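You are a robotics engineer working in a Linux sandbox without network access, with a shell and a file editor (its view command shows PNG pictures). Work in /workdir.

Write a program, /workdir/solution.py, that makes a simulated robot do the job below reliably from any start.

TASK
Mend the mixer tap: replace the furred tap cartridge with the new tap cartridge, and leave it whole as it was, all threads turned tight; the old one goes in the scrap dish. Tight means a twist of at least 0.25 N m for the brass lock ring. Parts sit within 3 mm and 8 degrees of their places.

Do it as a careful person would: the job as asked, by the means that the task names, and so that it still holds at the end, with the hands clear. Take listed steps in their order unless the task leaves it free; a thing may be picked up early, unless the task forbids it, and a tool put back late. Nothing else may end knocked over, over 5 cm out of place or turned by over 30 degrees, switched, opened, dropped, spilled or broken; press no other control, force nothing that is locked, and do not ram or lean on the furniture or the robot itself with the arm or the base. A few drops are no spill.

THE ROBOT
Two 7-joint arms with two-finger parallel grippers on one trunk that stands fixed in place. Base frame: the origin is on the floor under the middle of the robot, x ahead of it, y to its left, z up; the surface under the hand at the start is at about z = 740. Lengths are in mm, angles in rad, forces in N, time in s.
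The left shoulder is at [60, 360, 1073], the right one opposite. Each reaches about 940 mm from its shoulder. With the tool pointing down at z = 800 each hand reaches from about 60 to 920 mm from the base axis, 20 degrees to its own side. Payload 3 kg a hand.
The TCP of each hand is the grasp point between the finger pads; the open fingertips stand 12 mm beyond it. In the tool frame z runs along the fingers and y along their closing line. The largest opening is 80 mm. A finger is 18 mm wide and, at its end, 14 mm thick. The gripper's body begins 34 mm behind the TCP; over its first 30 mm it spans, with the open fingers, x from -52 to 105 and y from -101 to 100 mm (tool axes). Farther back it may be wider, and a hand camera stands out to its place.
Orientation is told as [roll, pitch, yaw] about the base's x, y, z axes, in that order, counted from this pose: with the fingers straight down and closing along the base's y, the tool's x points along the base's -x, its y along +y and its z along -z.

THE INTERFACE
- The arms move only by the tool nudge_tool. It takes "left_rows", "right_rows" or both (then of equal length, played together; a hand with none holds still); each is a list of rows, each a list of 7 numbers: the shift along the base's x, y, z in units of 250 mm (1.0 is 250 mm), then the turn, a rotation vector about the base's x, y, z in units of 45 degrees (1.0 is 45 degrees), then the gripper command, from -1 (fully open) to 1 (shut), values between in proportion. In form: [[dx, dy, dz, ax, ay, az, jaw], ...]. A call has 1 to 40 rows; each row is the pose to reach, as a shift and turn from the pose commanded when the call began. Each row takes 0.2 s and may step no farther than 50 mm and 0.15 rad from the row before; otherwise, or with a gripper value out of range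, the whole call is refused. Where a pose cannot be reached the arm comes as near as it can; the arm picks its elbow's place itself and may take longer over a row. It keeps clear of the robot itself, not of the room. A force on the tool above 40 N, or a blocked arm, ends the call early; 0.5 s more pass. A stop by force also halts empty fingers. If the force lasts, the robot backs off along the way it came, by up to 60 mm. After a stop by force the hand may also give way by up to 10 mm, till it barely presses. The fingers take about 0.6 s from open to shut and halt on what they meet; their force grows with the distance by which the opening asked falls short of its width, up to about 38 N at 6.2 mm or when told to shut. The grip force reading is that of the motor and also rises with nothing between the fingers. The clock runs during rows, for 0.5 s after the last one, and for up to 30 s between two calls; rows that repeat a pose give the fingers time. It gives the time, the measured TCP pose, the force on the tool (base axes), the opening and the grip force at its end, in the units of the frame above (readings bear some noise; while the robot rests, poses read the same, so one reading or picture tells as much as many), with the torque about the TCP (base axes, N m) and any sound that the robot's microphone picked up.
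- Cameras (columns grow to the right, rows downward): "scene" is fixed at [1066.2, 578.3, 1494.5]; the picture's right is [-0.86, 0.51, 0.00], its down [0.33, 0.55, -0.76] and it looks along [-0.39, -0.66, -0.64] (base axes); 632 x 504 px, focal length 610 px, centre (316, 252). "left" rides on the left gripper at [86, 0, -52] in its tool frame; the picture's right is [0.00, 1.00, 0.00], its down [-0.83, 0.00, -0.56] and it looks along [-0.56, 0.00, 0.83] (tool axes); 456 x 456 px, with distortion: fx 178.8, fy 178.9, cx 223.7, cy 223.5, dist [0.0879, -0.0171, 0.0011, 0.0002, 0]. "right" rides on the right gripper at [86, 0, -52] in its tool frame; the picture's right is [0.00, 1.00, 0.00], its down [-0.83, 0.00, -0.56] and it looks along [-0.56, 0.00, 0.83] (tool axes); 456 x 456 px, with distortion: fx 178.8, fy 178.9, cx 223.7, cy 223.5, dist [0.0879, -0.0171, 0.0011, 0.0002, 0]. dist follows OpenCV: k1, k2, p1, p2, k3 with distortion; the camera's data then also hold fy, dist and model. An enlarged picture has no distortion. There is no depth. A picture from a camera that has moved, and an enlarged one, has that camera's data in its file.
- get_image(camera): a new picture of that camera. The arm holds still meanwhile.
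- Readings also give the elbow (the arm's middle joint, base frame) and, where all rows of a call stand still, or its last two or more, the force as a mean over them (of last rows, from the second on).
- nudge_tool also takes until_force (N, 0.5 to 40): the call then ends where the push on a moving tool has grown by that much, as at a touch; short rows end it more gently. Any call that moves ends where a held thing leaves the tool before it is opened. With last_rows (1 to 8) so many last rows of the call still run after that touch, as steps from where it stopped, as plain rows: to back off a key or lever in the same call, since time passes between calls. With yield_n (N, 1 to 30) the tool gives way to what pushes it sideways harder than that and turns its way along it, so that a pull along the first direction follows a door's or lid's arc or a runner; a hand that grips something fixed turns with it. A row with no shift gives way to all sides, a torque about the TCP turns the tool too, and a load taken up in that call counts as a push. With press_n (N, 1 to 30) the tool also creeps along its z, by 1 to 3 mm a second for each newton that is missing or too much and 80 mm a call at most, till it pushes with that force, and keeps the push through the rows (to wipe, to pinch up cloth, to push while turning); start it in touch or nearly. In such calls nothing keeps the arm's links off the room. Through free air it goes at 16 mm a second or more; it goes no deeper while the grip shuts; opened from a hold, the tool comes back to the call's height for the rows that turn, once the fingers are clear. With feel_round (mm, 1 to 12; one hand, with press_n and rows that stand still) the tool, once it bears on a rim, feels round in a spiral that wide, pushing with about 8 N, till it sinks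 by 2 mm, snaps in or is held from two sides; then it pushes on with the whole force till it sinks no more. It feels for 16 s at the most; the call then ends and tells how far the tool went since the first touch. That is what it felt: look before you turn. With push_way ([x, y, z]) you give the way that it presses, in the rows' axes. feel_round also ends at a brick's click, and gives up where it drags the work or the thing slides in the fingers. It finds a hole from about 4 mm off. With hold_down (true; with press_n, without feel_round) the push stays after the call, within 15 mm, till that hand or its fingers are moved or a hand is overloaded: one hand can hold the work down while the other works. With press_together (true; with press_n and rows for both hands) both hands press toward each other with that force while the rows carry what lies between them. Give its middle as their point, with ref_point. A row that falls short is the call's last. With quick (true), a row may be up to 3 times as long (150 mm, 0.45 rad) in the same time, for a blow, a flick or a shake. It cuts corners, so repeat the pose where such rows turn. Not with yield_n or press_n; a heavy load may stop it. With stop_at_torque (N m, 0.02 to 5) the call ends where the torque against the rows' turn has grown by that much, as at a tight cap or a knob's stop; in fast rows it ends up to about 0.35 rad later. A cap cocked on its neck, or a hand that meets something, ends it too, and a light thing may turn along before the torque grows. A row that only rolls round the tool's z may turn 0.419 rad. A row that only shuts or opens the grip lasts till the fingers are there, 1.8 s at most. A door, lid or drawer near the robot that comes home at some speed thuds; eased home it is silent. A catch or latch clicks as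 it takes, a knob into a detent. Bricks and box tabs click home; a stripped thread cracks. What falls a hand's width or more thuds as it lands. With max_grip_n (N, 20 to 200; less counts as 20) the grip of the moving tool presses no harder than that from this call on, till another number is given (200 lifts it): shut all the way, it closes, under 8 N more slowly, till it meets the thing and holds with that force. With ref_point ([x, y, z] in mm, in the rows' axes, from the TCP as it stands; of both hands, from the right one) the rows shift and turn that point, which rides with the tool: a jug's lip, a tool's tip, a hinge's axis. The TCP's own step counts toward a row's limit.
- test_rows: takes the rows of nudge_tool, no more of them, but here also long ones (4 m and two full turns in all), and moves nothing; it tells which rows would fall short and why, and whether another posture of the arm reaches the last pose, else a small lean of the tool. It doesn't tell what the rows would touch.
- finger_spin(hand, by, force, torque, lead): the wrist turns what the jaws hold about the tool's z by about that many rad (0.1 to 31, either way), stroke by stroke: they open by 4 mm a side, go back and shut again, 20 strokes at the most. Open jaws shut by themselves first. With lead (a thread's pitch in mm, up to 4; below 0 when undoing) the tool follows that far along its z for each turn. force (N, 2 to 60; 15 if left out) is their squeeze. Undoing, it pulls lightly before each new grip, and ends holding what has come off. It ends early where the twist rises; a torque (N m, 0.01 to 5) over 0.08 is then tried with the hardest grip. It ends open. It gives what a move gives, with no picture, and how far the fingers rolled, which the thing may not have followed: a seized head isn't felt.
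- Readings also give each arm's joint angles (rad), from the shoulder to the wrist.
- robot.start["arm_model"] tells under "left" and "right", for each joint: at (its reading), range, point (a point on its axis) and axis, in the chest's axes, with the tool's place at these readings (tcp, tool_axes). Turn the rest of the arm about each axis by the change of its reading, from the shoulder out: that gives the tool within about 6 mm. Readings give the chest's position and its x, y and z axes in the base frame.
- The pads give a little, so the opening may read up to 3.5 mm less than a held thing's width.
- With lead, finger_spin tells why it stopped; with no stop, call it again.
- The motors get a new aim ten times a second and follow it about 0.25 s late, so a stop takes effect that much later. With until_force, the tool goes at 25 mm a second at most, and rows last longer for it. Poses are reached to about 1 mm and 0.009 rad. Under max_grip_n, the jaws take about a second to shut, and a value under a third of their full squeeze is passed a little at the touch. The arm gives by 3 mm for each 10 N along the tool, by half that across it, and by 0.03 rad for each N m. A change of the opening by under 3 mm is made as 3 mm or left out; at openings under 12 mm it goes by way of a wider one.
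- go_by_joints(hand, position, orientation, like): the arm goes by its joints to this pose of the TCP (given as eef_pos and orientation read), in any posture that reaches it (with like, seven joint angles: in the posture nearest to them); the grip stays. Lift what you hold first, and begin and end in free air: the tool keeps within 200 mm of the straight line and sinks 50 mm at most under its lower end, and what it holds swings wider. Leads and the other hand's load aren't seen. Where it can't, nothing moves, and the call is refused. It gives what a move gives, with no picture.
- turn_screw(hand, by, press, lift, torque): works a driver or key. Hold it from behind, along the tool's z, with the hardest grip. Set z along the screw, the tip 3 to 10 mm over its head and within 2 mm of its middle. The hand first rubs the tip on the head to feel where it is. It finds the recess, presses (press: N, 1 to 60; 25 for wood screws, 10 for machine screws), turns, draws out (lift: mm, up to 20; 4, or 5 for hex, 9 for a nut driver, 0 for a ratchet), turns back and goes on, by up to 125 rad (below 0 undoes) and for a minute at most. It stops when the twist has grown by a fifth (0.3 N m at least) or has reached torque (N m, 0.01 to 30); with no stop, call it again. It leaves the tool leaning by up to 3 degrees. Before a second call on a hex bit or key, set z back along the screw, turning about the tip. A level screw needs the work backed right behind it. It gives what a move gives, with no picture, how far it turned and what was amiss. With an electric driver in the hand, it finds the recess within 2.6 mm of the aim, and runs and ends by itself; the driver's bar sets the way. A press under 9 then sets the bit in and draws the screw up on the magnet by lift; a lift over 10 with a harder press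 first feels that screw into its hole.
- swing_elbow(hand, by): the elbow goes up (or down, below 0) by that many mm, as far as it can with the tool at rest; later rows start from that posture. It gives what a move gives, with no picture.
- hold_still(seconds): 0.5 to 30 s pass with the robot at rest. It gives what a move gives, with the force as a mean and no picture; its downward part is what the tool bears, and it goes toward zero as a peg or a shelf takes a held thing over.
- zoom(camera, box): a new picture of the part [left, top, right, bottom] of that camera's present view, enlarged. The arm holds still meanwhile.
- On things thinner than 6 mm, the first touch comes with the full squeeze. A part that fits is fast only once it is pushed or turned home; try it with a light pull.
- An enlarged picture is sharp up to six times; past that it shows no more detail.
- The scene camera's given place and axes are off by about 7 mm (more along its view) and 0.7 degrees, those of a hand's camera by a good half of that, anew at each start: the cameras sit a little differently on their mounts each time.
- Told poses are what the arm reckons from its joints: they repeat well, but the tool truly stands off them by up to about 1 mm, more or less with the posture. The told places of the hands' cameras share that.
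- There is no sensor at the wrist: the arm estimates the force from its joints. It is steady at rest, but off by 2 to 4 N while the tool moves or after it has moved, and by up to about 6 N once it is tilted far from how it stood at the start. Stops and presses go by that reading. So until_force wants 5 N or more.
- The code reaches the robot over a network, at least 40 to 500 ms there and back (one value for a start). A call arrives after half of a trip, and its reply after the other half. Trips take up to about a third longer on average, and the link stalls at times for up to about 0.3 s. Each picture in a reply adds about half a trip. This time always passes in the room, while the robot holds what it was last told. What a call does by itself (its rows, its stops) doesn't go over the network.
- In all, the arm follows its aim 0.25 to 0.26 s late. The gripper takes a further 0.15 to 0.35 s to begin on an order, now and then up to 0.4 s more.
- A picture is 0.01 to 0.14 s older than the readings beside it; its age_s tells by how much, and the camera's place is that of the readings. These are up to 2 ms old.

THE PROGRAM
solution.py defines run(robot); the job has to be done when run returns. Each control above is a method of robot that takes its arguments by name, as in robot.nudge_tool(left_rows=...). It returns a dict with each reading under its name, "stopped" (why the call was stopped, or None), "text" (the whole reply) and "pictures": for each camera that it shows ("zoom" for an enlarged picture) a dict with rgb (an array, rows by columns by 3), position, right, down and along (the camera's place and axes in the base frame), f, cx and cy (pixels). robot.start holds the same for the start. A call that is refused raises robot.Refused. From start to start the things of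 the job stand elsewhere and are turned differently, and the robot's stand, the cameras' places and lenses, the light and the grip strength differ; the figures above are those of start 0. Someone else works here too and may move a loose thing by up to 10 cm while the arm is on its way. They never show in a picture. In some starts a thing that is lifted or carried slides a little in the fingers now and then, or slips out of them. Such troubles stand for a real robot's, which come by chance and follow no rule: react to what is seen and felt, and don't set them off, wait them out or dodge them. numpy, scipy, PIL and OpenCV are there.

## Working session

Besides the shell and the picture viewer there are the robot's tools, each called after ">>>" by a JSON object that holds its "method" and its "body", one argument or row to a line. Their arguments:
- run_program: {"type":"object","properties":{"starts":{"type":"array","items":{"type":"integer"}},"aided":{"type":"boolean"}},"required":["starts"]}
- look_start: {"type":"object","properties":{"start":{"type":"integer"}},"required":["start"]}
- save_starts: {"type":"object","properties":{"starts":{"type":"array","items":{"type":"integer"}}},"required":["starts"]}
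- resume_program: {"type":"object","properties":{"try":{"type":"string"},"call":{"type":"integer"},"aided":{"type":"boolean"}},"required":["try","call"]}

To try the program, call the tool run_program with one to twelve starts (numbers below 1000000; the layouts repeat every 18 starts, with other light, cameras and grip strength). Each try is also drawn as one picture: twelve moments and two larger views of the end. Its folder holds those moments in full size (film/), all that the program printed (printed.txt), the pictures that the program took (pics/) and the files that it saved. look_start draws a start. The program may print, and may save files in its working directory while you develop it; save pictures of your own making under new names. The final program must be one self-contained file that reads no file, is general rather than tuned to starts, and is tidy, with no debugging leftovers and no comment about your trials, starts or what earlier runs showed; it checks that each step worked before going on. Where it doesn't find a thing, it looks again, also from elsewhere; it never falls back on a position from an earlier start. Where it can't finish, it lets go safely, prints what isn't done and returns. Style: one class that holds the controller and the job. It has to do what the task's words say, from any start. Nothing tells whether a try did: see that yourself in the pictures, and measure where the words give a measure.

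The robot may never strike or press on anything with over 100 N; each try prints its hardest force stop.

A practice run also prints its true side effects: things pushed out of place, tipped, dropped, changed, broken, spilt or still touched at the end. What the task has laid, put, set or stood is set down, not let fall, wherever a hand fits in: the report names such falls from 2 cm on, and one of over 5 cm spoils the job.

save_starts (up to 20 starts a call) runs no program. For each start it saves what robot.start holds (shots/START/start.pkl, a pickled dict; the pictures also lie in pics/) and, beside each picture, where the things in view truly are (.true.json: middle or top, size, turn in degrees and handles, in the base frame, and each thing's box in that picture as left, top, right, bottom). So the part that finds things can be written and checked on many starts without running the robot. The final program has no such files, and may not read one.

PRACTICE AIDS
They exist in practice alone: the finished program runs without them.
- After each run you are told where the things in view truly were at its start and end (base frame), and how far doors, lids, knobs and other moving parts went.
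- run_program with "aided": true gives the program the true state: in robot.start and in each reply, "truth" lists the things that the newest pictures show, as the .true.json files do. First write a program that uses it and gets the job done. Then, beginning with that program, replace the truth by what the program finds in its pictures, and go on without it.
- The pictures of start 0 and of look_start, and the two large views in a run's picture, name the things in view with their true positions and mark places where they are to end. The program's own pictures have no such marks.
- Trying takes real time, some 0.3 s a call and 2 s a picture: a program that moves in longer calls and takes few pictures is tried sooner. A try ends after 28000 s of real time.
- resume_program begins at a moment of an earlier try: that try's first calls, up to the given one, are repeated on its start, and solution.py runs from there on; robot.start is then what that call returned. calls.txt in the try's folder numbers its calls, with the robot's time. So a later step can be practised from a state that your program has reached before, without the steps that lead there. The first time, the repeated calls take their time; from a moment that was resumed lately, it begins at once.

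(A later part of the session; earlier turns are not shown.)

```bash
cd /workdir && sed -n 1,480p p2.py
```

```text
class TapMender:
    """The controller of both arms and the job that it does."""

    def __init__(self, robot):
        self.robot = robot
        self.now = robot.start
        self.opening = {hand: 80.0 for hand in HANDS}
        self.aim = {hand: (self.tcp(hand), self.turn(hand)) for hand in HANDS}
        self.places = {}
        self.fitted = ["old cartridge", "ring", "dome", "lever"]
        self.held = {hand: None for hand in HANDS}
        self.surveys = {hand: [] for hand in HANDS}
        self.strays = []
        self.shoves = {name: [] for name in PARTS}
        self.lens = {hand: robot.start["pictures"][hand] for hand in HANDS}
        self.mount = {hand: self.mount_of(hand) for hand in HANDS}
        self.mount_error = {hand: np.zeros(6) for hand in HANDS}
        model = robot.start["arm_model"]
        chest = np.array(robot.start["chest position"])
        self.shoulder = {hand: chest + model[hand]["point"][0] for hand in HANDS}
        self.roll_sign = {hand: -np.sign(np.dot(model[hand]["axis"][6], model[hand]["tool_axes"][2]))
                          for hand in HANDS}
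        self.roll_range = {hand: np.sort(self.roll_sign[hand] * np.array(model[hand]["range"][6]))
                           for hand in HANDS}
        joints = np.array(model["left"]["point"])
        self.upper_arm = np.linalg.norm(joints[3] - joints[0])
        self.forearm = np.linalg.norm(joints[4] - joints[3])
        to_tcp = np.array(model["left"]["tcp"]) - joints[4]
        self.wrist_length = np.dot(to_tcp, model["left"]["tool_axes"][2])
        self.wrist_offset = np.sqrt(to_tcp @ to_tcp - self.wrist_length ** 2)

    # ------------------------------------------------------------------ readings

    def tcp(self, hand):
        return np.array(self.now[hand + "_eef_pos"], float)

    def turn(self, hand):
        return Rotation.from_euler("xyz", self.now[hand + "_orientation"])

    def width(self, hand):
        return self.now[hand + "_gripper_width"]

    def bearing(self, hand, point):
        """The direction in which the arm has to stretch toward a point."""
        return heading(point - self.shoulder[hand])

    def yaw(self, hand):
        """The hand's turn about the vertical, counted on through whole turns by the last joint."""
        rough = self.bearing(hand, self.tcp(hand)) + self.roll_sign[hand] * self.now[hand + "_joint angles"][6]
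        return rough + wrap(yaw_of(self.turn(hand)) - rough)

    def mount_of(self, hand):
        """The place and the axes of a hand's camera in the frame of that hand."""
        view = view_of(self.lens[hand])
        back = self.turn(hand).inv().as_matrix()
        return back @ (view.eye - self.tcp(hand)), back @ view.axes

    # ------------------------------------------------------------------ reach and clearance

    def wrist(self, hand, point, lean=0.0):
        """Where the wrist is with the TCP at a point and the fingers leaning outward."""
        angle = self.bearing(hand, point)
        out = np.array([np.cos(angle), np.sin(angle), 0.0])
        along = out * np.sin(lean) - UP * np.cos(lean)
        return point - self.wrist_length * along - self.wrist_offset * (out * np.cos(lean) + UP * np.sin(lean))

    def sway(self, yaw, tilt):
        """How far the wrist moves when the hand tilts about its TCP."""
        return (tilted(yaw, tilt).apply(UP) - UP) * self.wrist_length

    def slack(self, hand, point, lean=0.0):
        """How much farther the arm could comfortably stretch."""
        stretch = np.linalg.norm(self.wrist(hand, point, lean) - self.shoulder[hand])
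        return self.upper_arm + self.forearm - 10.0 - stretch

    def lean(self, hand, point):
        """The least outward lean of the fingers with which the hand reaches a point."""
        for lean in np.arange(0.0, 0.6, 0.01):
            if self.slack(hand, point, lean) >= 0:
                angle = self.bearing(hand, point)
                return Rotation.from_rotvec(lean * np.array([np.sin(angle), -np.cos(angle), 0.0]))
        raise RuntimeError(f"the {hand} hand cannot reach {np.round(point)}")

    def yaw_range(self, hand, point, margin=0.35):
        return self.bearing(hand, point) + self.roll_range[hand] + [margin, -margin]

    def usable_yaw(self, hand, point, yaw, period=2 * np.pi):
        """The yaw nearest to straight ahead that equals the given one and that the wrist allows, or None."""
        low, high = self.yaw_range(hand, point, 0.2)
        options = [option for option in wrap(yaw, period) + period * np.arange(-2, 3) if low <= option <= high]
        return min(options, key=abs) if options else None

    def forearm_clearance(self, hand, point):
        """Distance from the forearm, which bulges toward the robot's middle, to the leaflet's top edge."""
        if "leaflet" not in self.places:
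            return np.inf
        shoulder, wrist = self.shoulder[hand], self.wrist(hand, point)
        span = min(np.linalg.norm(wrist - shoulder), self.upper_arm + self.forearm - 1.0)
        along = unit(wrist - shoulder)
        ahead = (span ** 2 + self.upper_arm ** 2 - self.forearm ** 2) / (2 * span)
        elbow = shoulder + along * ahead + unit(UP - along * along[2]) * np.sqrt(self.upper_arm ** 2 - ahead ** 2)
        inward = unit(np.cross(along, UP)) * np.sign(shoulder[1])
        forearm = np.concatenate([np.linspace(elbow, wrist, 20) + inward * bulge for bulge in (0, 45, 90)])
        points = local(forearm, self.places["leaflet"]) - on_leaflet(0, LEAFLET_LENGTH)
        points[:, 1] = np.maximum(np.abs(points[:, 1]) - LEAFLET_HALF, 0)
        return np.linalg.norm(points, axis=1).min()

    def skyline(self, ignore, margin):
        return height_map({name: place for name, place in self.places.items() if name != ignore}, margin)

    def ground(self, point):
        """The height of the surface on which something would rest at a point."""
        for name, (half_x, half_y, height) in (("dish", (47, 47, 4)), ("tap", (60, 70, 30)), ("mat", (140, 230, 12))):
            if name in self.places and np.all(np.abs(local(point, self.places[name])[:2]) < (half_x, half_y)):
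                return self.places[name].foot[2] + height
        return TABLE_Z

    def is_level(self, point):
        """Whether there is a flat patch for a part round a point."""
        return len({self.ground(point + corner) for corner in product((-27, 27), (-27, 27), [0])}) == 1

    def level_spots(self, hand, leeway):
        """The level spots that a hand reaches upright, those near the tap and clear of the leaflet first."""
        spots = []
        for offset in product(range(-90, 181, 12), range(-480, 481, 12), [0]):
            foot = self.places["tap"].foot + offset
            foot[2] = self.ground(foot)
            slack, clearance = self.slack(hand, foot + UP * 13.5), self.forearm_clearance(hand, foot + UP * 13.5)
            if slack > 5 - 2 * leeway and clearance > 55 - leeway and foot[2] <= MAT_Z and self.is_level(foot):
                spots.append((np.linalg.norm(offset) + 12 * max(90 - clearance, 0), foot))
        return [foot for _, foot in sorted(spots, key=lambda spot: spot[0])]

    def free_places(self, hand, name, spots, things):
        """Yields the places among these spots and things where a hand can set a part down and fetch it again."""
        part = PARTS[name]
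        near, wide = height_map(things, 8.0), height_map(things, 14.0)
        sole = np.array([point for x0, x1, y0, y1, _, _ in BULK[name]
                         for point in product(np.linspace(x0, x1, 5), (y0, 0, y1), [0])])
        for foot, yaw in product(spots, (0, np.pi / 2, -np.pi / 2)):
            if (np.all(heights_at(wide, foot + spin(yaw).apply(sole)) <= foot[2] + 1)
                    and self.usable_yaw(hand, foot, yaw) is not None
                    and hand_fits(near, foot + UP * part.hold, spin(yaw), part.opening)):
                yield Place(foot, spin(yaw))

    def leaves_room(self, hand, spots, things):
        """Whether there are free places among these things for the parts that still have to come off the tap."""
        for name in self.fitted[:0:-1] if "old cartridge" in self.fitted else []:
            things = {**things, name: next(self.free_places(hand, name, spots, things), None)}
            if things[name] is None:
                return False
        return True

    def free_place(self, hand, name, shun=None):
        """The best free place for a part; one a little out of easy reach only if there is no other."""
        others = {other: place for other, place in self.places.items() if other != name}
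        others.setdefault("old cartridge", Place(others["dish"].foot + UP * 4, spin(0.0)))
        others["working room"] = others["tap"]
        for leeway in (0.0, 10.0):
            spots = [foot for foot in self.level_spots(hand, leeway)
                     if shun is None or np.linalg.norm(foot - shun) > 170.0]
            if name == "old cartridge":
                spots.sort(key=lambda foot: -self.ease(self.hand_for_dish(), foot))
            for place in self.free_places(hand, name, spots, others):
                if self.leaves_room(hand, spots, {**others, name: place}):
                    return place
        raise RuntimeError(f"there is no free place for the {name}")

    # ------------------------------------------------------------------ moving

    def nudge(self, hand, shift=(0, 0, 0), turn=(0, 0, 0), pace=40.0, swing=0.14, rest=0, **options):
        """Shifts and turns the hand from its commanded pose; returns whether something stopped it."""
        shift, turn = np.asarray(shift, float), np.asarray(turn, float)
        count = int(np.clip(np.ceil(max(np.linalg.norm(shift) / pace, np.linalg.norm(turn) / swing)), 1, 40 - rest))
        step = np.r_[shift / 250.0, turn / (np.pi / 4)] / count
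        jaw = 1.0 - self.opening[hand] / 40.0
        rows = [(step * min(row, count)).tolist() + [jaw] for row in range(1, count + rest + 1)]
        self.now = self.robot.nudge_tool(**{hand + "_rows": rows}, **options)
        stopped = self.now["stopped"] is not None
        point, attitude = self.aim[hand]
        if not stopped:
            self.aim[hand] = (point + shift, Rotation.from_rotvec(turn) * attitude)
        elif "on the row's line" in self.now["text"] and shift.any() and not turn.any():
            self.aim[hand] = (point + unit(shift) * np.dot(self.tcp(hand) - point, unit(shift)), attitude)
        else:
            self.aim[hand] = (self.tcp(hand), self.turn(hand))
        name = self.held[hand]
        if name and ("left the tool" in self.now["text"] or self.width(hand) < 3.0):
            self.held[hand] = None
            raise RuntimeError(f"the {name} slipped out of the fingers")
        return stopped

    def jaws(self, hand, opening):
        self.opening[hand] = opening
        self.nudge(hand)

    def is_at_aim(self, hand):
        """Whether the unloaded hand stands where it was sent; if not, its aim is reckoned anew from the readings."""
        point, attitude = self.aim[hand]
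        if np.abs(point - self.tcp(hand)).max() < 1.6 and (attitude * self.turn(hand).inv()).magnitude() < 0.025:
            return True
        self.aim[hand] = (self.tcp(hand), self.turn(hand))
        return False

    def move(self, hand, point, turn):
        """Goes straight through free air to a pose."""
        for _ in range(3):
            start, attitude = self.aim[hand]
            if self.nudge(hand, point - start, (turn * attitude.inv()).as_rotvec()):
                raise RuntimeError(f"the {hand} hand was stopped: {self.now['stopped']}")
            if self.is_at_aim(hand):
                return
        if np.linalg.norm(point - self.tcp(hand)) > 4.0:
            raise RuntimeError(f"the {hand} hand did not get to {np.round(point)}")

    def rise(self, hand, by, pace=25.0):
        """Goes straight up out of a contact into free air."""
        self.nudge(hand, UP * by, pace=pace)
        self.is_at_aim(hand)

    def go(self, hand, point, yaw, tilt=0.0):
        """As move, with the fingers leaning no more than the tilt asks and the reach needs."""
        here, now = self.tcp(hand), self.yaw(hand)
        if abs(yaw - now) > 2.8:
            self.go(hand, (here + point) / 2, (now + yaw) / 2)
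        self.move(hand, point, self.lean(hand, point + self.sway(yaw, tilt)) * tilted(yaw, tilt))

    def gateway(self, hand, point):
        """The point higher than the leaflet, as near above the given one as an upright hand reaches."""
        gate = np.r_[point[:2], HIGH_Z]
        angle = self.bearing(hand, point)
        return gate + min(self.slack(hand, gate), 0.0) * np.array([np.cos(angle), np.sin(angle), 0.0])

    def travel(self, hand, point, yaw):
        """Goes up, across over everything on the table, and down to a pose."""
        here = self.tcp(hand)
        if np.linalg.norm(point[:2] - here[:2]) > 25.0 or abs(yaw - self.yaw(hand)) > 0.3:
            was_high, ends_high = here[2] > HIGH_Z - 10, point[2] > HIGH_Z - 10
            if here[2] < CARRY_Z - 15:
                self.go(hand, np.r_[here[:2], CARRY_Z], self.yaw(hand))
            if was_high != ends_high:
                self.go(hand, self.gateway(hand, point if was_high else here), yaw if was_high else self.yaw(hand))
            if point[2] < CARRY_Z - 15:
                self.go(hand, np.r_[point[:2], CARRY_Z], yaw)
        self.go(hand, point, yaw)

    def berth(self, hand):
        """The point, up and back on its own side, where a hand is out of the other's way."""
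        return self.shoulder[hand] * [1, 1.3, 0] + [400.0, 0.0, HIGH_Z + 30.0]

    def is_withdrawn(self, hand):
        return np.linalg.norm(self.tcp(hand) - self.berth(hand)) < 20

    def withdraw(self, hand):
        """Takes a hand to its berth, and untwists the upper arm there if it has wound itself up."""
        if not self.is_withdrawn(hand):
            self.travel(hand, self.berth(hand), 0.0)
            if abs(self.now[hand + "_joint angles"][2]) > 0.5:
                self.now = self.robot.go_by_joints(hand=hand, position=self.now[hand + "_eef_pos"],
                                                   orientation=self.now[hand + "_orientation"],
                                                   like=self.robot.start[hand + "_joint angles"])
                self.aim[hand] = (self.tcp(hand), self.turn(hand))

    def take_turn(self, hand):
        """Clears the table for one hand."""
        self.withdraw(HANDS[hand == "left"])
        return hand

    def lower(self, hand, height, expected=None):
        """Lowers the hand to a height or to a touch; an early touch is tried again. Returns whether it touched."""
        expected = height if expected is None else expected
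        for attempt in range(4):
            before = self.tcp(hand)[2]
            if not self.nudge(hand, UP * (height - self.aim[hand][0][2]), pace=3.0, until_force=6.0):
                return False
            if self.tcp(hand)[2] < expected + 1.5 or (attempt and before - self.tcp(hand)[2] < 1.5):
                break
        return True

    def roll(self, hand, angle, lead=0.0, swing=0.4, **options):
        """Turns the hand about its own axis, following a thread of the given pitch."""
        axis = self.aim[hand][1].apply(UP)
        return self.nudge(hand, axis * lead * angle / (2 * np.pi), axis * angle, swing=swing, **options)

    # ------------------------------------------------------------------ looking

    def sight(self, hand, point):
        """The pixel at which a hand's camera shows a point, and the pixels per mm there."""
        lens, (eye, axes) = self.lens[hand], self.mount[hand]
        seen = (local(point, Place(self.tcp(hand), self.turn(hand))) - eye) @ axes - self.mount_error[hand][:3]
        depth = max(seen[2], 1.0)
        squared = min(seen[:2] @ seen[:2] / depth ** 2, 3.0)
        scale = lens["f"] * (1 + lens["dist"][0] * squared + lens["dist"][1] * squared ** 2) / depth
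        return [lens["cx"], lens["cy"]] + scale * seen[:2], scale

    def is_in_sight(self, hand, point, radius):
        pixel, scale = self.sight(hand, point)
        half = len(self.lens[hand]["rgb"]) / 2
        return np.abs(pixel - half).max() + 1.5 * radius * scale < half

    def picture(self, hand, point=None, radius=0.0):
        """A picture from a hand's camera, enlarged to a radius round a point if one is given."""
        size = len(self.lens[hand]["rgb"])
        middle, half = np.array([size, size]) // 2, size // 2
        if point is not None:
            pixel, scale = self.sight(hand, point)
            half = int(np.clip(radius * scale, size / 12, half))
            middle = np.clip(pixel, half, size - half).astype(int)
        return self.robot.zoom(camera=hand, box=np.r_[middle - half, middle + half].tolist())["pictures"]["zoom"]

    def look(self, hand, point=None, radius=0.0):
        return view_of(self.picture(hand, point, radius), self.mount_error[hand])

    def rests(self, name, middle):
        """The places that a thing may have if it rests with its middle over a point."""
        looks = LOOKS[name]
        ground = {"mat": TABLE_Z, "tray": TABLE_Z, "tap": MAT_Z}.get(name) or self.ground(middle)
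        ground = min(ground, MAT_Z) if name == "dish" else ground
        outline = np.concatenate(edge_runs(SHAPES[name], np.array([500.0, 0.0, 0.0])))
        places = []
        for tumble in [(0, 0, 0), *looks.tumbles]:
            tilt = Rotation.from_euler("zxy", tumble)
            period = 2 * np.pi if tumble[2] else looks.period
            height = ground - tilt.apply(outline)[:, 2].min() * any(tumble)
            for yaw in np.arange(-period / 2, period / 2 + 1e-6, 10.0 / looks.radius):
                turn = spin(yaw) * tilt
                places.append(Place(np.r_[(middle - turn.apply(looks.middle))[:2], height], turn))
        return places

    def recognise(self, hand, name, middle, reach):
        """Looks closely for a thing within a reach of a point; returns its place or None."""
        looks, model = LOOKS[name], [(SHAPES[name], 0)]
        view = self.look(hand, middle, max(1.2 * looks.radius + reach, 72.0))
        score, place = match(view, model, self.rests(name, middle), reach, name in PARTS or looks.period > 0)
        if name in PARTS and looks.period:
            turned = [Place(place.foot, spin(yaw) * place.turn) for yaw in np.arange(-0.24, 0.25, 0.04)]
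            score, place = max((score, place), match(view, model, turned, 1.5), key=lambda fit: fit[0])
        self.note('recognise', hand, name, score, place, view)
        return place if score > looks.score else None

    def clues(self, name, view, found):
        """Where on the table the patches found in a view may show a thing, as (area in square mm, middle)."""
        clues = []
        for pixel, area in found:
            middle = on_level(view, pixel, MAT_Z + LOOKS[name].middle[2])
            if name in PARTS:
                middle = on_level(view, pixel, self.ground(middle) + 14.0)
            if self.may_lie_at(name, middle):
                clues.append((area * ((middle - view.eye) @ view.axes[:, 2] / view.f) ** 2, middle))
        return clues

    def is_on_table(self, point):
        """Whether a point is on the table round the mat, and not on or under the leaflet."""
        x, y, _ = local(point, self.places["mat"])
        ahead, along, _ = local(point, self.places["leaflet"])
        return abs(x) < 400 and abs(y) < 610 and (ahead > 5 or abs(along) > LEAFLET_HALF + 20)

    def may_lie_at(self, name, point):
        """Whether a thing is worth looking for at a point; a part is not where pushing has been of no use."""
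        if name in PARTS:
            return self.is_on_table(point) and sum(np.hypot(*(point - spot)[:2]) < 12 for spot in self.shoves[name]) < 4
        if name in ("mat", "tray"):
            return np.all(np.abs(point[:2] - [700, 0]) < [350, 750])
        x, y, _ = local(point, self.places["mat"])
        return -190 < x < 400 and abs(y) < 610

    def lookouts(self, hand):
        """Points from which the hand's camera oversees the table."""
        side = np.sign(self.shoulder[hand][1])
        return [np.array([x, side * y, HIGH_Z + 20])
                for x, y in ((560, 0), (560, 220), (690, 130), (520, -170), (690, 330))]

    def part_boxes(self):
        """The corners of the boxes taken up by the parts whose places are known, and by the top of the tap."""
        boxes = [corners(box, place) for name, place in self.places.items() if name in PARTS for box in BULK[name]]
        return boxes + [corners(box, self.places["tap"]) for box in TAP_TOP]

    def survey(self, hand):
        """Keeps pictures of the table, against which a part will show if it gets lost."""
        self.surveys[hand] = []
        side = np.sign(self.shoulder[hand][1])
        for point in [self.on_axis(HIGH_Z) + [-60.0, side * y, 0.0] for y in (30.0, 240.0)] + [self.berth(hand)]:
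            self.travel(hand, point, 0.0)
            self.surveys[hand].append((point, self.look(hand), self.part_boxes()))

    def sightings(self, hand, name):
        """Yields views from one lookout after another, each with the patches in it that may be the thing."""
        colour = LOOKS[name].colour
        for lookout in [None] + self.lookouts(hand) if colour else []:
            if lookout is not None:
                self.travel(hand, lookout, 0.0)
            view = self.look(hand)
            yield view, patches(view, colour)
        for point, before, boxes in self.surveys[hand] if name in PARTS else []:
            self.travel(hand, point, 0.0)
            view = self.look(hand)
            yield view, changes(before, view, boxes + self.part_boxes())

    def find(self, hand, name):
        """Looks for a thing all over the table; notes and returns its place, or None."""
        if name in PARTS:
            self.places.pop(name, None)
        for view, found in self.sightings(hand, name):
            for area, middle in self.clues(name, view, found)[:4]:
                place = self.recognise(hand, name, middle, 15.0 + 0.3 * LOOKS[name].radius)
                if place is None:
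                    self.strays.append((area, middle))
                elif self.may_lie_at(name, hub(name, place)) and (area > PART_AREA or not is_on_edge(name, place)):
                    self.places[name] = place
                    return place
        return None

    def search(self, hand, name):
        """As find, for a thing that has to be there."""
        place = self.find(hand, name)
        if place is None:
            raise RuntimeError(f"the {name} is nowhere to be seen")
        return place

    def middle(self, name):
        return self.places[name].foot + self.places[name].turn.apply(LOOKS[name].middle)

    def confirm(self, hand, name, reach=12.0):
        """Looks whether a thing is still in its place, and searches for it if not; returns where it is."""
        before = self.places[name]
        place = self.recognise(hand, name, self.middle(name), reach) or self.search(hand, name)
        if not LOOKS[name].period and is_upright(before) and is_upright(place):
            place = Place(place.foot, before.turn)
        self.places[name] = place
        return place

    def find_leaflet(self, hand):
        """Fits the leaflet, which stands behind the mat, by its printed frames."""
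        mat = self.places["mat"].foot
        guesses = [Place(mat + [-165, y, 0], spin(yaw))
                   for y, yaw in product(range(-150, 151, 30), np.arange(-0.15, 0.16, 0.05))]
        for x in (-160, -110, -60):
            self.travel(hand, mat * [1, 1, 0] + [x, 0, HIGH_Z + 20], 0.0)
            view = self.look(hand)
            score, place = match(view, [(SHAPES["leaflet"], 0)], guesses, 20.0)
            self.note('leaflet', hand, 'leaflet', score, place, view)
            if score > 0.11:
                self.places["leaflet"] = place
                return
        raise RuntimeError("the leaflet cannot be made out")

    def on_axis(self, height):
        return np.r_[self.places["tap"].foot[:2], height]

    def calibrate(self, hand):
        """Works out how a hand's camera truly sits, from views of the lever's dots from two sides and two heights."""
        about = -2.6 * np.sign(self.shoulder[hand][1])
        for _ in range(3):
            self.over_block(hand, DOT_Z + 130, 0.0)
            top = self.on_axis(DOT_Z)
            lean = self.lean(hand, top + UP * 130)
            pictures = []
            for distance, yaw in ((130, 0.0), (130, about), (42, about), (42, 0.0)):
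                if abs(yaw - self.yaw(hand)) > 1:
                    self.roll(hand, yaw - self.yaw(hand))
                else:
                    self.move(hand, top + lean.apply(UP) * distance, lean * spin(yaw))
                pictures.append(self.picture(hand, top, 36.0))
            dots = [lever_dots(view_of(picture), DOT_Z) for picture in pictures]
            if all(pair is not None for pair in dots):
                misfit, error, place = fit_mount(pictures, dots, top)
                self.note('calibrate', hand, 'tap', misfit, place, error)
                if misfit < 3.0:
                    self.mount_error[hand], self.places["tap"] = error, place
                    return
        raise RuntimeError(f"the {hand} camera could not be set by the lever's dots")

    def over_block(self, hand, height, yaw):
        """Goes over the tap, wherever it stands by now, and fixes its place by the block."""
        for _ in range(4):
            before = self.places["tap"]
            self.travel(hand, self.on_axis(height), yaw)
            view = self.look(hand, before.foot + UP * 30, 120.0)
            score, place = match(view, [(SHAPES["tap"], 0)], [before], 25.0)
```

```bash
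cd /workdir && sed -n 480,1100p p2.py | head -c 29000
```

```text
            score, place = match(view, [(SHAPES["tap"], 0)], [before], 25.0)
            self.note('block', hand, 'tap', score, place, view)
            if score < LOOKS["tap"].score:
                place = self.find(hand, "tap") or before
            turned = wrap(yaw_of(place.turn * before.turn.inv()), np.pi)
            self.places["tap"] = Place(place.foot, spin(turned) * before.turn)
            if np.linalg.norm(self.tcp(hand) - self.on_axis(height)) < 15.0:
                return
        raise RuntimeError("the tap cannot be made out")

    def tap_yaw(self, hand):
        """The yaw with which the hand lines up with the tap, as far as the wrist allows."""
        return np.clip(wrap(yaw_of(self.places["tap"].turn)), *self.yaw_range(hand, self.on_axis(0)))

    def stack(self, names):
        """The model of the tap's top with these parts on it."""
        return [(SHAPES["seat"], 0.0)] + [(SHAPES[name], PARTS[name].seat - MAT_Z) for name in names]

    def over_tap(self, hand, yaw):
        """Goes over the tap and fixes its axis by the rims at its top."""
        self.over_block(hand, CARRY_Z, yaw)
        top = max([875.0] + [PARTS[name].seat + min(PARTS[name].height, 35) for name in self.fitted])
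        view = self.look(hand, self.on_axis(top - 5), 40.0)
        score, place = match(view, self.stack(self.fitted), [self.places["tap"]], 4.0, free_yaw=False)
        self.note('top', hand, 'tap', score, place, view)
        if score > 0.08:
            self.places["tap"] = place

    def topmost(self, hand):
        """How the topmost part is seen from over the tap: how far above its seat, and how far turned."""
        name, tap = self.fitted[-1], self.places["tap"]
        part = PARTS[name]
        view = self.look(hand, self.on_axis(part.seat + min(part.height, 35)), 45.0)
        maps, fits = edge_maps(view, 1.5), []
        for lift in np.arange(-1.5, 22, 1.5):
            model = self.stack(self.fitted[:-1]) + [(SHAPES[name], part.seat - MAT_Z + lift)]
            fits.append((settle(view, maps, model, tap, 1.0, False)[0], lift))
        lift = max(fits)[1]
        turned = 0.0
        if name == "lever":
            foot = self.on_axis(part.seat + lift)
            guesses = [Place(foot, spin(yaw) * tap.turn) for yaw in np.arange(-0.4, 0.41, 0.04)]
            turned = yaw_of(match(view, [(SHAPES[name], 0)], guesses, 1.5)[1].turn * tap.turn.inv())
        self.note('height', hand, name, max(fits)[0], (fits, turned), view)
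        return lift, turned

    def slide_in_hand(self, hand, name, yaw):
        """How far a part, gripped upright with a yaw, has since slid out of the fingers and tilted between them."""
        tcp, turn, hold = self.tcp(hand), self.turn(hand), PARTS[name].hold
        view = self.look(hand, tcp - UP * (15 if "cartridge" in name else 3), 40.0)
        maps, fits = edge_maps(view, 2.0), []
        across = np.arange(-1.5, 1.6, 0.5)
        shifts = np.array(list(product(across, across, np.arange(-14, 4, 0.5))))
        for tilt in np.arange(-0.6, 0.61, 0.05):
            attitude = turn * Rotation.from_euler("y", tilt) * spin(yaw)
            place = Place(tcp - attitude.apply(UP * hold), attitude)
            edges = visible_edges([(SHAPES[name], 0)], view.eye, place, 1.5)
            scores = edge_score(view, maps, place.foot + turn.apply(shifts), *edges) * (1 - 0.4 * abs(tilt))
            fits.append((scores.max(), -shifts[scores.argmax()][2], tilt))
        self.note('hand', hand, name, max(fits)[0], max(fits)[1:], view)
        return max(fits)[1:]

    # ------------------------------------------------------------------ handling

    def has_width(self, hand, widths):
        return min(abs(self.width(hand) - width) for width in widths) < 2.5

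    def grip(self, hand, name, widths=None):
        """Shuts the fingers and checks by their opening that they have the part."""
        self.jaws(hand, 0.0)
        if not self.has_width(hand, widths or [PARTS[name].width]):
            raise RuntimeError(f"the fingers missed the {name}")

    def let_go(self, hand):
        self.held[hand] = None
        self.jaws(hand, min(max(self.width(hand) + 16.0, 40.0), 80.0))

    def close_in(self, hand, name, point, turn, widths=None):
        """Brings the open fingers down round a part and grips it."""
        self.move(hand, point + UP * 22, turn)
        if self.lower(hand, point[2]) and self.tcp(hand)[2] > point[2] + 3:
            raise RuntimeError(f"the fingers met something at the {name}")
        self.grip(hand, name, widths)
        self.held[hand] = name

    def set_down(self, hand, name, place, yaw):
        point = place.foot + UP * PARTS[name].hold
        self.travel(hand, point + UP * 35, yaw)
        if not self.lower(hand, point[2] - 6, point[2]):
            self.lower(hand, place.foot[2] + 10.0)
        self.places[name] = Place(np.r_[self.tcp(hand)[:2], place.foot[2]], place.turn)
        self.let_go(hand)
        self.rise(hand, 60)

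    def park(self, hand, shun=None):
        """Stands the held part on a free place, away from a point to shun, after a look at what may be in the way."""
        name = self.held[hand]
        self.travel(hand, self.on_axis(CARRY_Z), 0.0)
        for other in ("dish", "new cartridge"):
            if other in self.places and self.is_in_sight(hand, self.middle(other), LOOKS[other].radius):
                if not self.recognise(hand, other, self.middle(other), 12.0):
                    self.find(hand, other)
        place = self.free_place(hand, name, shun)
        self.set_down(hand, name, place, self.usable_yaw(hand, place.foot, yaw_of(place.turn)))

    def grips(self, hand, name, place):
        """Where to grip a part that rests at a place, with which yaws (the best first), and its widths there."""
        part, axis = PARTS[name], place.turn.apply(UP)
        own = heading(place.turn.apply([1, 0, 0]))
        spread = [0.0, 0.3, -0.3, 0.6, -0.6] + ([] if name == "lever" else [0.8, -0.8, 1.2, -1.2, np.pi / 2])
        if "cartridge" in name and axis[2] < 0.7:
            yaws = [heading(way) + offset for offset in spread[:3] for way in (axis, -axis)]
            return place.foot + axis * 17 + UP * 1.5, yaws, [24.0, 28.0]
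        own += np.pi / 2 * (name == "lever" and axis[2] < 0)
        own = self.yaw(hand) + wrap(own - self.yaw(hand), LOOKS[name].period or 2 * np.pi)
        yaws = [own + offset + half for offset in spread for half in (0, np.pi)]
        return place.foot + axis * (part.hold if axis[2] > 0 else -1.0), yaws, [part.width]

    def best_grip(self, hand, name):
        """The roomiest grip with which the hand fits round a part on the table, or None."""
        point, yaws, widths = self.grips(hand, name, self.places[name])
        if is_on_edge(name, self.places[name]) or self.ease(hand, point) < -250:
            return None
        yaws = [yaw for yaw in (self.usable_yaw(hand, point, yaw) for yaw in yaws) if yaw is not None]
        wide, narrow = PARTS[name].opening, max(widths) + 9.0
        for margin, opening in ((8.0, wide), (4.0, wide), (4.0, narrow), (0.0, narrow)):
            skyline = self.skyline(name, margin)
            for yaw in yaws:
                if hand_fits(skyline, point, spin(yaw), opening):
                    return Grip(point, yaw, opening, widths)
        return None

    def ease(self, hand, point):
        """How well a hand gets to a point: zero if it neither overstretches nor comes near the leaflet, else less."""
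        return 2 * min(self.slack(hand, point), 0) + 10 * min(self.forearm_clearance(hand, point) - 55, 0)

    def tap_slack(self, hand):
        return min(self.slack(hand, self.on_axis(932.0)), 0.0)

    def hand_for_tap(self):
        """The hand that reaches the tap upright; of two, the one that need not carry things over the dish."""
        dish = self.places["dish"].foot
        return max(HANDS, key=lambda hand: (self.tap_slack(hand), np.linalg.norm(self.shoulder[hand] - dish)))

    def hand_for_dish(self):
        return max(HANDS, key=lambda hand: self.slack(hand, self.places["dish"].foot))

    def hand_for(self, name):
        """The hand that best reaches both a part on the table and the place where it belongs."""
        def merit(hand):
            onward = -60 * (hand != self.hand_for_dish()) if name == "old cartridge" else self.tap_slack(hand)
            return self.best_grip(hand, name) is not None, self.ease(hand, point) + onward, self.slack(hand, point)

        point = self.places[name].foot + UP * PARTS[name].hold
        return max(HANDS, key=merit)

    def tipping_strokes(self, middle, ways):
        """Yields the rising strokes that tip a part over one of these ways, as (merit, start, stroke)."""
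        foot, outward = np.r_[middle[:2], self.ground(middle)], unit(middle - self.on_axis(middle[2]))
        for way, height, aside in product(ways, (8, 15), (0, 6, -6)):
            start, stroke = spin(heading(way)).apply([[-40, aside, height + FINGERTIP], [55, 0, 38]])
            yield 60 * way @ outward - height - 8 * abs(aside), foot + start, stroke

    def level_strokes(self, middle, back, height):
        """Yields the level strokes that bring a part into the open, as (merit, start, stroke).

        The fingertips start so far back from the part's middle, at a height over the surface that it rests on."""
        near, wide, floor = height_map(self.places, 2.0), height_map(self.places, 36.0), self.ground(middle)
        for angle, length, aside in product(COMPASS, (15, 25, 45, 75, 110, 145), (0, 6, -6, 12, -12)):
            start, front, goal = middle + spin(angle).apply([[x, aside, 0] for x in (-back, 15, length)])
            start[2] = max(floor + height, self.ground(start) + 4) + FINGERTIP
            stroke = spin(angle).apply([length + max(back - 30, 0), 0, 0])
            if (start[2] <= floor + height + FINGERTIP + 12 and self.is_level(goal)
                    and heights_at(wide, goal) <= self.ground(goal) + 1 and self.is_on_table(goal + stroke)
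                    and heights_at(near, np.linspace(front, goal, 12)).max() <= floor + 1):
                yield -abs(length - 50) - 8 * abs(aside), start, stroke

    def best_push(self, strokes):
        """The best way to make one of these strokes, with a tilted hand if an upright one does not fit, or None."""
        skyline, pushes = height_map(self.places, 2.0), []
        for merit, start, stroke in strokes:
            path = np.linspace(start, start + stroke, 12)
            for tilt in (0.0, 0.45):
                yaws = [yaw for yaw in COMPASS if hand_fits(skyline, path, tilted(yaw, tilt), 0.0)]
                if yaws:
                    break
            for hand, yaw in product(HANDS, yaws):
                yaw = self.usable_yaw(hand, start, yaw)
                if yaw is not None:
                    ease = min(self.ease(hand, end + self.sway(yaw, tilt)) for end in path[[0, -1]])
                    cost = 100 * abs(wrap(yaw - heading(stroke), np.pi / 2)) + 10 * abs(yaw) + 300 * tilt
                    if ease > -200:
                        pushes.append(Push(merit + ease - cost, hand, start, stroke, yaw, tilt))
        return max(pushes, key=lambda push: push.merit, default=None)

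    def next_push(self, name, middle, axis):
        """Another push each time: over the part's axis if it stands like a wheel, else from the side or by its top."""
        count = len(self.shoves[name])
        ways = [] if axis is None else [axis] if name == "lever" else [axis, -axis]
        tipping = self.best_push(self.tipping_strokes(middle, ways))
        if tipping and count % 3 < 2:
            return tipping
        starts = ((48, 4), (48, 21), (-8, 13), (-18, 13))
        pushes = list(filter(None, (self.best_push(self.level_strokes(middle, *start)) for start in starts)))
        return pushes[count % len(pushes)] if pushes else tipping

    def shove(self, name, middle, axis=None):
        """Moves a part that cannot be gripped, or first a cartridge beside it; returns whether there was a way."""
        push = self.next_push(name, middle, axis)
        for other in ("old cartridge", "new cartridge"):
            if other in self.places and np.linalg.norm(self.middle(other) - middle) < 125.0:
                if self.shoves[name] or push is None:
                    hand = self.take_turn(self.hand_for(other))
                    self.pick_up(hand, other)
                    self.park(hand, shun=middle)
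                    return True
        self.shoves[name] += [middle] * (1 if push else 4)
        if push is None:
            return False
        _, hand, start, stroke, yaw, tilt = push
        self.opening[self.take_turn(hand)] = 0.0
        self.travel(hand, np.r_[start[:2], CARRY_Z], yaw)
        for height in (CARRY_Z - 20, start[2] + 50):
            self.go(hand, np.r_[start[:2], height], yaw, tilt)
        if self.lower(hand, start[2]):
            self.nudge(hand, stroke * [1, 1, 0], pace=4.0, press_n=8.0, push_way=[0, 0, -1])
        else:
            self.nudge(hand, stroke, pace=4.0, until_force=14.0)
        self.rise(hand, CARRY_Z - self.tcp(hand)[2])
        self.let_go(hand)
        return True

    def approach(self, hand, name):
        """Goes over a part on the table till a look from there bears out its place; returns the grip for it."""
        for looks in range(5):
            grip = self.best_grip(hand, name)
            if grip is None:
                raise RuntimeError(f"the {name} cannot be gripped as it lies")
            self.opening[hand] = grip.opening
            is_close = looks > 0 and np.linalg.norm(grip.point + UP * 58 - self.tcp(hand)) < 8.0
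            self.travel(hand, grip.point + UP * 58, grip.yaw)
            if is_close:
                return grip
            self.confirm(hand, name)
        raise RuntimeError(f"the {name} cannot be made out as it lies")

    def pick_up(self, hand, name):
        """Lifts a part off the table and returns its place in the frame of the hand; if that fails, shoves it."""
        try:
            point, yaw, _, widths = self.approach(hand, name)
            self.close_in(hand, name, point, self.lean(hand, point + UP * 22) * spin(yaw), widths)
        except RuntimeError:
            if name in self.places:
                place = self.places.pop(name)
                self.regroup()
                self.shove(name, hub(name, place), place.turn.apply(UP) if is_on_edge(name, place) else None)
            raise
        place, frame = self.places.pop(name), Place(self.tcp(hand), self.turn(hand))
        self.shoves[name] = []
        self.rise(hand, 40, pace=15.0)
        return Place(local(place.foot, frame), frame.turn.inv() * place.turn)

    def hand_over(self, giver, name, grip):
        """Shows the top of a part that was not upright to the other hand, which takes it upright; returns that hand."""
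        part, taker = PARTS[name], HANDS[giver == "left"]
        side, axis = np.sign(self.shoulder[taker][1]), grip.turn.apply(UP)
        way = np.array([0.0, side, 0.0])
        shown = Rotation.from_rotvec(unit(np.cross(axis, way) + UP * 1e-6) * np.arccos(np.clip(axis @ way, -1, 1)))
        upright = spin(-side * np.pi / 2)
        level = Rotation.from_euler("x", -side * np.pi / 2) * upright
        self.travel(giver, MEETING_POINT - way * 100, yaw_of(shown))
        self.move(giver, MEETING_POINT, shown)
        point = self.tcp(giver) + self.turn(giver).apply(grip.foot + axis * part.hold)
        self.opening[taker] = part.opening
        self.travel(taker, point + way * 250, yaw_of(upright))
        self.move(taker, point + way * 70, level)
        self.nudge(taker, way * -70, pace=5.0)
        self.grip(taker, name)
        self.held[taker] = name
        self.let_go(giver)
        self.move(taker, point + way * 100, level)
        self.move(taker, point + way * 250, upright)
        self.move(giver, MEETING_POINT - way * 200, spin(yaw_of(shown)))
        return self.take_turn(taker)

    def fetch(self, name):
        """Takes a part from the table, upright; returns the hand and the part's yaw in it."""
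        for _ in range(4):
            hand = self.take_turn(self.hand_for(name))
            grip = self.pick_up(hand, name)
            tilt = np.arccos(np.clip(grip.turn.apply(UP)[2], -1, 1))
            if tilt < 0.1:
                return hand, yaw_of(grip.turn)
            self.park(hand if tilt < 1.0 else self.hand_over(hand, name, grip))
        raise RuntimeError(f"the {name} does not stay upright")

    # ------------------------------------------------------------------ taking the tap apart

    def reach_for(self, hand, yaw):
        """Grips the topmost part on the tap; returns how far above its seat that was."""
        name = self.fitted[-1]
        part = PARTS[name]
        self.opening[hand] = part.opening
        self.over_tap(hand, yaw)
        lift = self.topmost(hand)[0]
        lift *= lift > 3.5
        point = self.on_axis(part.seat + part.hold + lift)
        try:
            self.close_in(hand, name, point, self.lean(hand, point + UP * 45) * spin(yaw))
        except RuntimeError:
            self.fitted.remove(name)
            raise
        return lift

    def lift_off(self, hand):
        """Pulls the gripped part up and off the tap."""
        name = self.fitted[-1]
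        way, clear = (30.0, 885.0) if "cartridge" in name else (12.0, 917.0)
        self.nudge(hand, UP * way, pace=way / 9, rest=2)
        if self.now[hand + "_ft_force"][2] < -12:
            self.nudge(hand, UP * -way, pace=1.5, until_force=20.0)
            raise RuntimeError(f"the tap rises with the {name}")
        self.fitted.remove(name)
        self.nudge(hand, UP * max(clear + PARTS[name].hold - self.aim[hand][0][2], 0.0), pace=5.0)

    def regrip_ring(self, hand, yaw, turns_left):
        """Turns the open fingers back to a yaw and grips the ring again, so many turns from being home."""
        part = PARTS["ring"]
        self.roll(hand, yaw - self.yaw(hand))
        self.move(hand, self.on_axis(part.seat + part.hold + THREAD_PITCH * np.clip(turns_left, 0, 3)), spin(yaw))
        self.grip(hand, "ring")
        self.held[hand] = "ring"

    def unscrew_ring(self, hand):
        """Turns the ring, stroke by stroke, till a light pull lifts it."""
        low, high = self.yaw_range(hand, self.on_axis(0))
        stroke, turned = min(high - low, 4.8), 0.0
        self.reach_for(hand, low)
        while turned < 40.0:
            self.roll(hand, 0.6, THREAD_PITCH, swing=0.1)
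            self.roll(hand, stroke - 0.6, THREAD_PITCH, swing=0.3)
            turned += stroke
            if turned > 15.0:
                before = self.tcp(hand)[2]
                if not self.nudge(hand, UP * 5, pace=1.0, until_force=6.0):
                    return
                self.nudge(hand, UP * (before - self.tcp(hand)[2]))
            self.let_go(hand)
            self.regrip_ring(hand, low, turned / (2 * np.pi))
        raise RuntimeError("the lock ring does not come off")

    def locate(self, name):
        """Notes where a part has got to that has slipped away: on the table, or else back on the tap."""
        if name in self.fitted or name in self.places:
            return
        for _ in range(3):
            self.strays = []
            if any(self.find(self.take_turn(hand), name) for hand in sorted(HANDS, key=self.is_withdrawn)):
                return
            area, largest = max(self.strays, key=lambda stray: stray[0], default=(0.0, None))
            seen = [middle for _, middle in self.strays if np.linalg.norm(middle - largest) < 30.0]
            if area < PART_AREA or not self.shove(name, np.mean(seen, axis=0)):
                break
        self.shoves[name] = []
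        if len(self.fitted) != PARTS[name].layer:
            raise RuntimeError(f"the {name} is nowhere to be seen")
        self.fitted.append(name)

    def take_off(self, name):
        """Sees to it that a part is off the tap and on the table."""
        self.locate(name)
        if name in self.fitted:
            hand = self.take_turn(self.hand_for_tap())
            if name == "ring":
                self.unscrew_ring(hand)
            else:
                self.reach_for(hand, self.tap_yaw(hand))
            self.lift_off(hand)
            self.park(hand)
        elif self.in_dish(name):
            self.park(self.fetch(name)[0])

    def in_dish(self, name):
        return name in self.places and np.abs(local(self.places[name].foot, self.places["dish"])[:2]).max() < 45

    def over_dish(self, hand):
        """Goes over the dish, wherever it stands by now."""
        for _ in range(3):
            self.travel(hand, np.r_[self.places["dish"].foot[:2], CARRY_Z], 0.0)
            if np.linalg.norm(self.confirm(hand, "dish", 20.0).foot[:2] - self.tcp(hand)[:2]) < 25.0:
                return
        raise RuntimeError("the dish does not stay in its place")

    def is_scrapped(self, name):
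        """Looks whether a part that is off the tap lies in the dish."""
        if self.in_dish(name):
            hand = self.take_turn(self.hand_for_dish())
            self.over_dish(hand)
            self.confirm(hand, name, 20.0)
        return self.in_dish(name)

    def take_for_dish(self, hand, name):
        """Gets a part into a hand, upright or lying; returns where its middle is from the TCP."""
        if name in self.fitted:
            self.reach_for(self.take_turn(hand), self.tap_yaw(hand))
            self.lift_off(hand)
            return np.zeros(3)
        taker = self.take_turn(self.hand_for(name))
        grip = self.pick_up(taker, name)
        if taker == hand:
            return grip.foot + grip.turn.apply(UP * PARTS[name].height / 2)
        if is_upright(grip):
            raise RuntimeError(f"the {name} has to be set down for the other hand")
        self.hand_over(taker, name, grip)
        return np.zeros(3)

    def scrap(self, name):
        """Sees to it that a part is in the dish."""
        self.locate(name)
        if self.is_scrapped(name):
            return
        hand = self.hand_for_dish()
        middle = self.take_for_dish(hand, name) * [1, 1, 0]
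        self.over_dish(hand)
        skyline = self.skyline("dish", 10.0)
        for yaw in (0.0, 0.8, -0.8, np.pi / 2, -np.pi / 2):
            foot = self.places["dish"].foot + UP * 4 - spin(yaw).apply(middle)
            if hand_fits(skyline, foot + UP * PARTS[name].hold, spin(yaw), PARTS[name].opening):
                self.set_down(hand, name, Place(foot, spin(yaw)), yaw)
                break
        else:
            raise RuntimeError("there is no room for the hand at the dish")
        if not self.is_scrapped(name):
            raise RuntimeError(f"the {name} is not in the dish")

    # ------------------------------------------------------------------ building it up

    def seat(self, hand, height):
        """Lowers a held part to its rest; where it bears on a rim, feels for the way in."""
        self.lower(hand, height - 4, height)
        if self.tcp(hand)[2] > height + 4.0:
            self.nudge(hand, rest=2, press_n=10.0, feel_round=3.0)

    def put_on(self, name):
        """Fetches a part and sets it on the tap, the right way round; returns the hand that did so."""
        part, period = PARTS[name], LOOKS[name].period
        hand, own = self.fetch(name)
        yaw = self.usable_yaw(hand, self.on_axis(0), yaw_of(self.places["tap"].turn) - own, period or 2 * np.pi)
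        if yaw is None and period:
            raise RuntimeError(f"the wrist cannot turn the {name} the right way round")
        yaw = yaw or 0.0
        self.over_tap(hand, yaw)
        slide, tilt = self.slide_in_hand(hand, name, own)
        if slide > 6.0 or abs(tilt) > 0.11 or not self.has_width(hand, [part.width]):
            raise RuntimeError(f"the {name} has slid in the fingers")
        hold = part.hold + slide * (slide > 2.0)
        above = 887.0 if "cartridge" in name else 917.0
        lean = self.lean(hand, self.on_axis(above + hold))
        self.move(hand, self.on_axis(above) + lean.apply(UP) * hold, lean * spin(yaw))
        rest = part.seat + hold + (3 * THREAD_PITCH if name == "ring" else 0.0)
        if "cartridge" in name:
            self.seat(hand, rest + 17)
            if self.tcp(hand)[2] > rest + 11:
                self.nudge(hand, self.on_axis(rest + 11) - self.aim[hand][0], pace=2.0, until_force=12.0)
        self.seat(hand, rest)
        for angle in (0.12, -0.24, 0.12):
            if self.tcp(hand)[2] > rest + (3.0 if "cartridge" in name else 8.0):
                self.roll(hand, angle, swing=0.02, press_n=18.0)
        if self.tcp(hand)[2] > rest + 8.0:
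            raise RuntimeError(f"the {name} does not go on")
        self.let_go(hand)
        self.fitted.append(name)
        self.rise(hand, 45)
        return hand

    def press_home(self, hand, name):
        """Presses on a part's top with the fingertips till it snaps in, and feels whether its height is right."""
        part = PARTS[name]
        top = part.seat + part.height + FINGERTIP
        self.opening[hand] = 23.0 if name == "dome" else 0.0
        for _ in range(2):
            self.go(hand, self.on_axis(top + 14), self.yaw(hand))
            self.nudge(hand, UP * -45, pace=4.0, until_force=32.0)
            height, has_snapped = self.tcp(hand)[2] - top, "snap" in self.now["text"]
            print(name, "pressed", round(height, 1), "snap" in self.now["text"], end=" | ")
            self.rise(hand, 45)
            if has_snapped:
                break
        if abs(height) > 4.5:
            raise RuntimeError(f"the {name} stands {height:.1f} mm off its seat")

    def withstands(self, hand, twist):
        """Turns the gripped ring on with the hardest grip, and lets go; returns whether it bore a twist in N m."""
        self.held[hand] = None
        self.now = self.robot.finger_spin(hand=hand, by=1.0, force=60.0, torque=twist, lead=THREAD_PITCH)
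        self.opening[hand], self.aim[hand] = self.width(hand), (self.tcp(hand), self.turn(hand))
        return "rose to the torque" in self.now["text"]

    def screw_tight(self, hand):
        """Turns the ring down, stroke by stroke, till it withstands well over the twist that counts as tight."""
        low, high = self.yaw_range(hand, self.on_axis(0))
        stroke, turned = min(high - low, 4.8), 0.0
        self.opening[hand] = PARTS["ring"].opening
        self.travel(hand, self.on_axis(925.0), high)
        while turned < 40.0:
            self.regrip_ring(hand, high, 3.0 - turned / (2 * np.pi))
            start = self.yaw(hand)
            stopped = self.roll(hand, -stroke, THREAD_PITCH, swing=0.25 if turned < 12 else 0.12, stop_at_torque=0.35)
            turned += max(start - self.yaw(hand), 1.0)
            if stopped: print("turned", round(turned, 2), end=" | ")
            if not stopped and turned < 24.0:
                self.let_go(hand)
            elif self.withstands(hand, 0.38 if turned < 24.0 else 0.3):
                self.rise(hand, 60)
                return
        raise RuntimeError("the lock ring does not get tight")

    def fit(self, name):
        """Puts a part on the tap, makes it fast and looks whether it sits right."""
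        if name not in self.places:
            self.take_off(name)
        hand = self.put_on(name)
        if name != "new cartridge" and hand != self.hand_for_tap():
            hand = self.take_turn(self.hand_for_tap())
            self.over_tap(hand, 0.0)
        if name == "ring":
            self.screw_tight(hand)
        elif name in ("dome", "lever"):
            self.press_home(hand, name)
        self.over_tap(hand, self.tap_yaw(hand))
        lift, turned = self.topmost(hand)
        if lift > 2.0 or abs(turned) > 0.09:
            raise RuntimeError(f"the {name} does not sit right")

    # ------------------------------------------------------------------ the job

    def get_bearings(self):
        """Finds the things on the table and sets both hands' cameras."""
        hand = self.take_turn("right")
        self.travel(hand, self.lookouts(hand)[0], 0.0)
        for name in ("mat", "tap"):
            self.search(hand, name)
        self.calibrate(hand)
        self.find_leaflet(hand)
        for name in ("mat", "dish", "new cartridge"):
            self.search(hand, name)
        self.survey(hand)
        self.find(hand, "tray")
        self.calibrate(self.take_turn("left"))
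        self.survey("left")

    def regroup(self):
        """Frees both hands after a mishap: a loose part is set down, anything else let go."""
        for hand in sorted(HANDS, key=lambda hand: self.held[hand] is not None):
            self.is_at_aim(hand)
            loose = self.held[hand] not in self.fitted + [None]
            if not loose and self.opening[hand] == 0:
                self.let_go(hand)
            self.rise(hand, max(CARRY_Z - self.tcp(hand)[2], 0.0))
            if loose:
            
```

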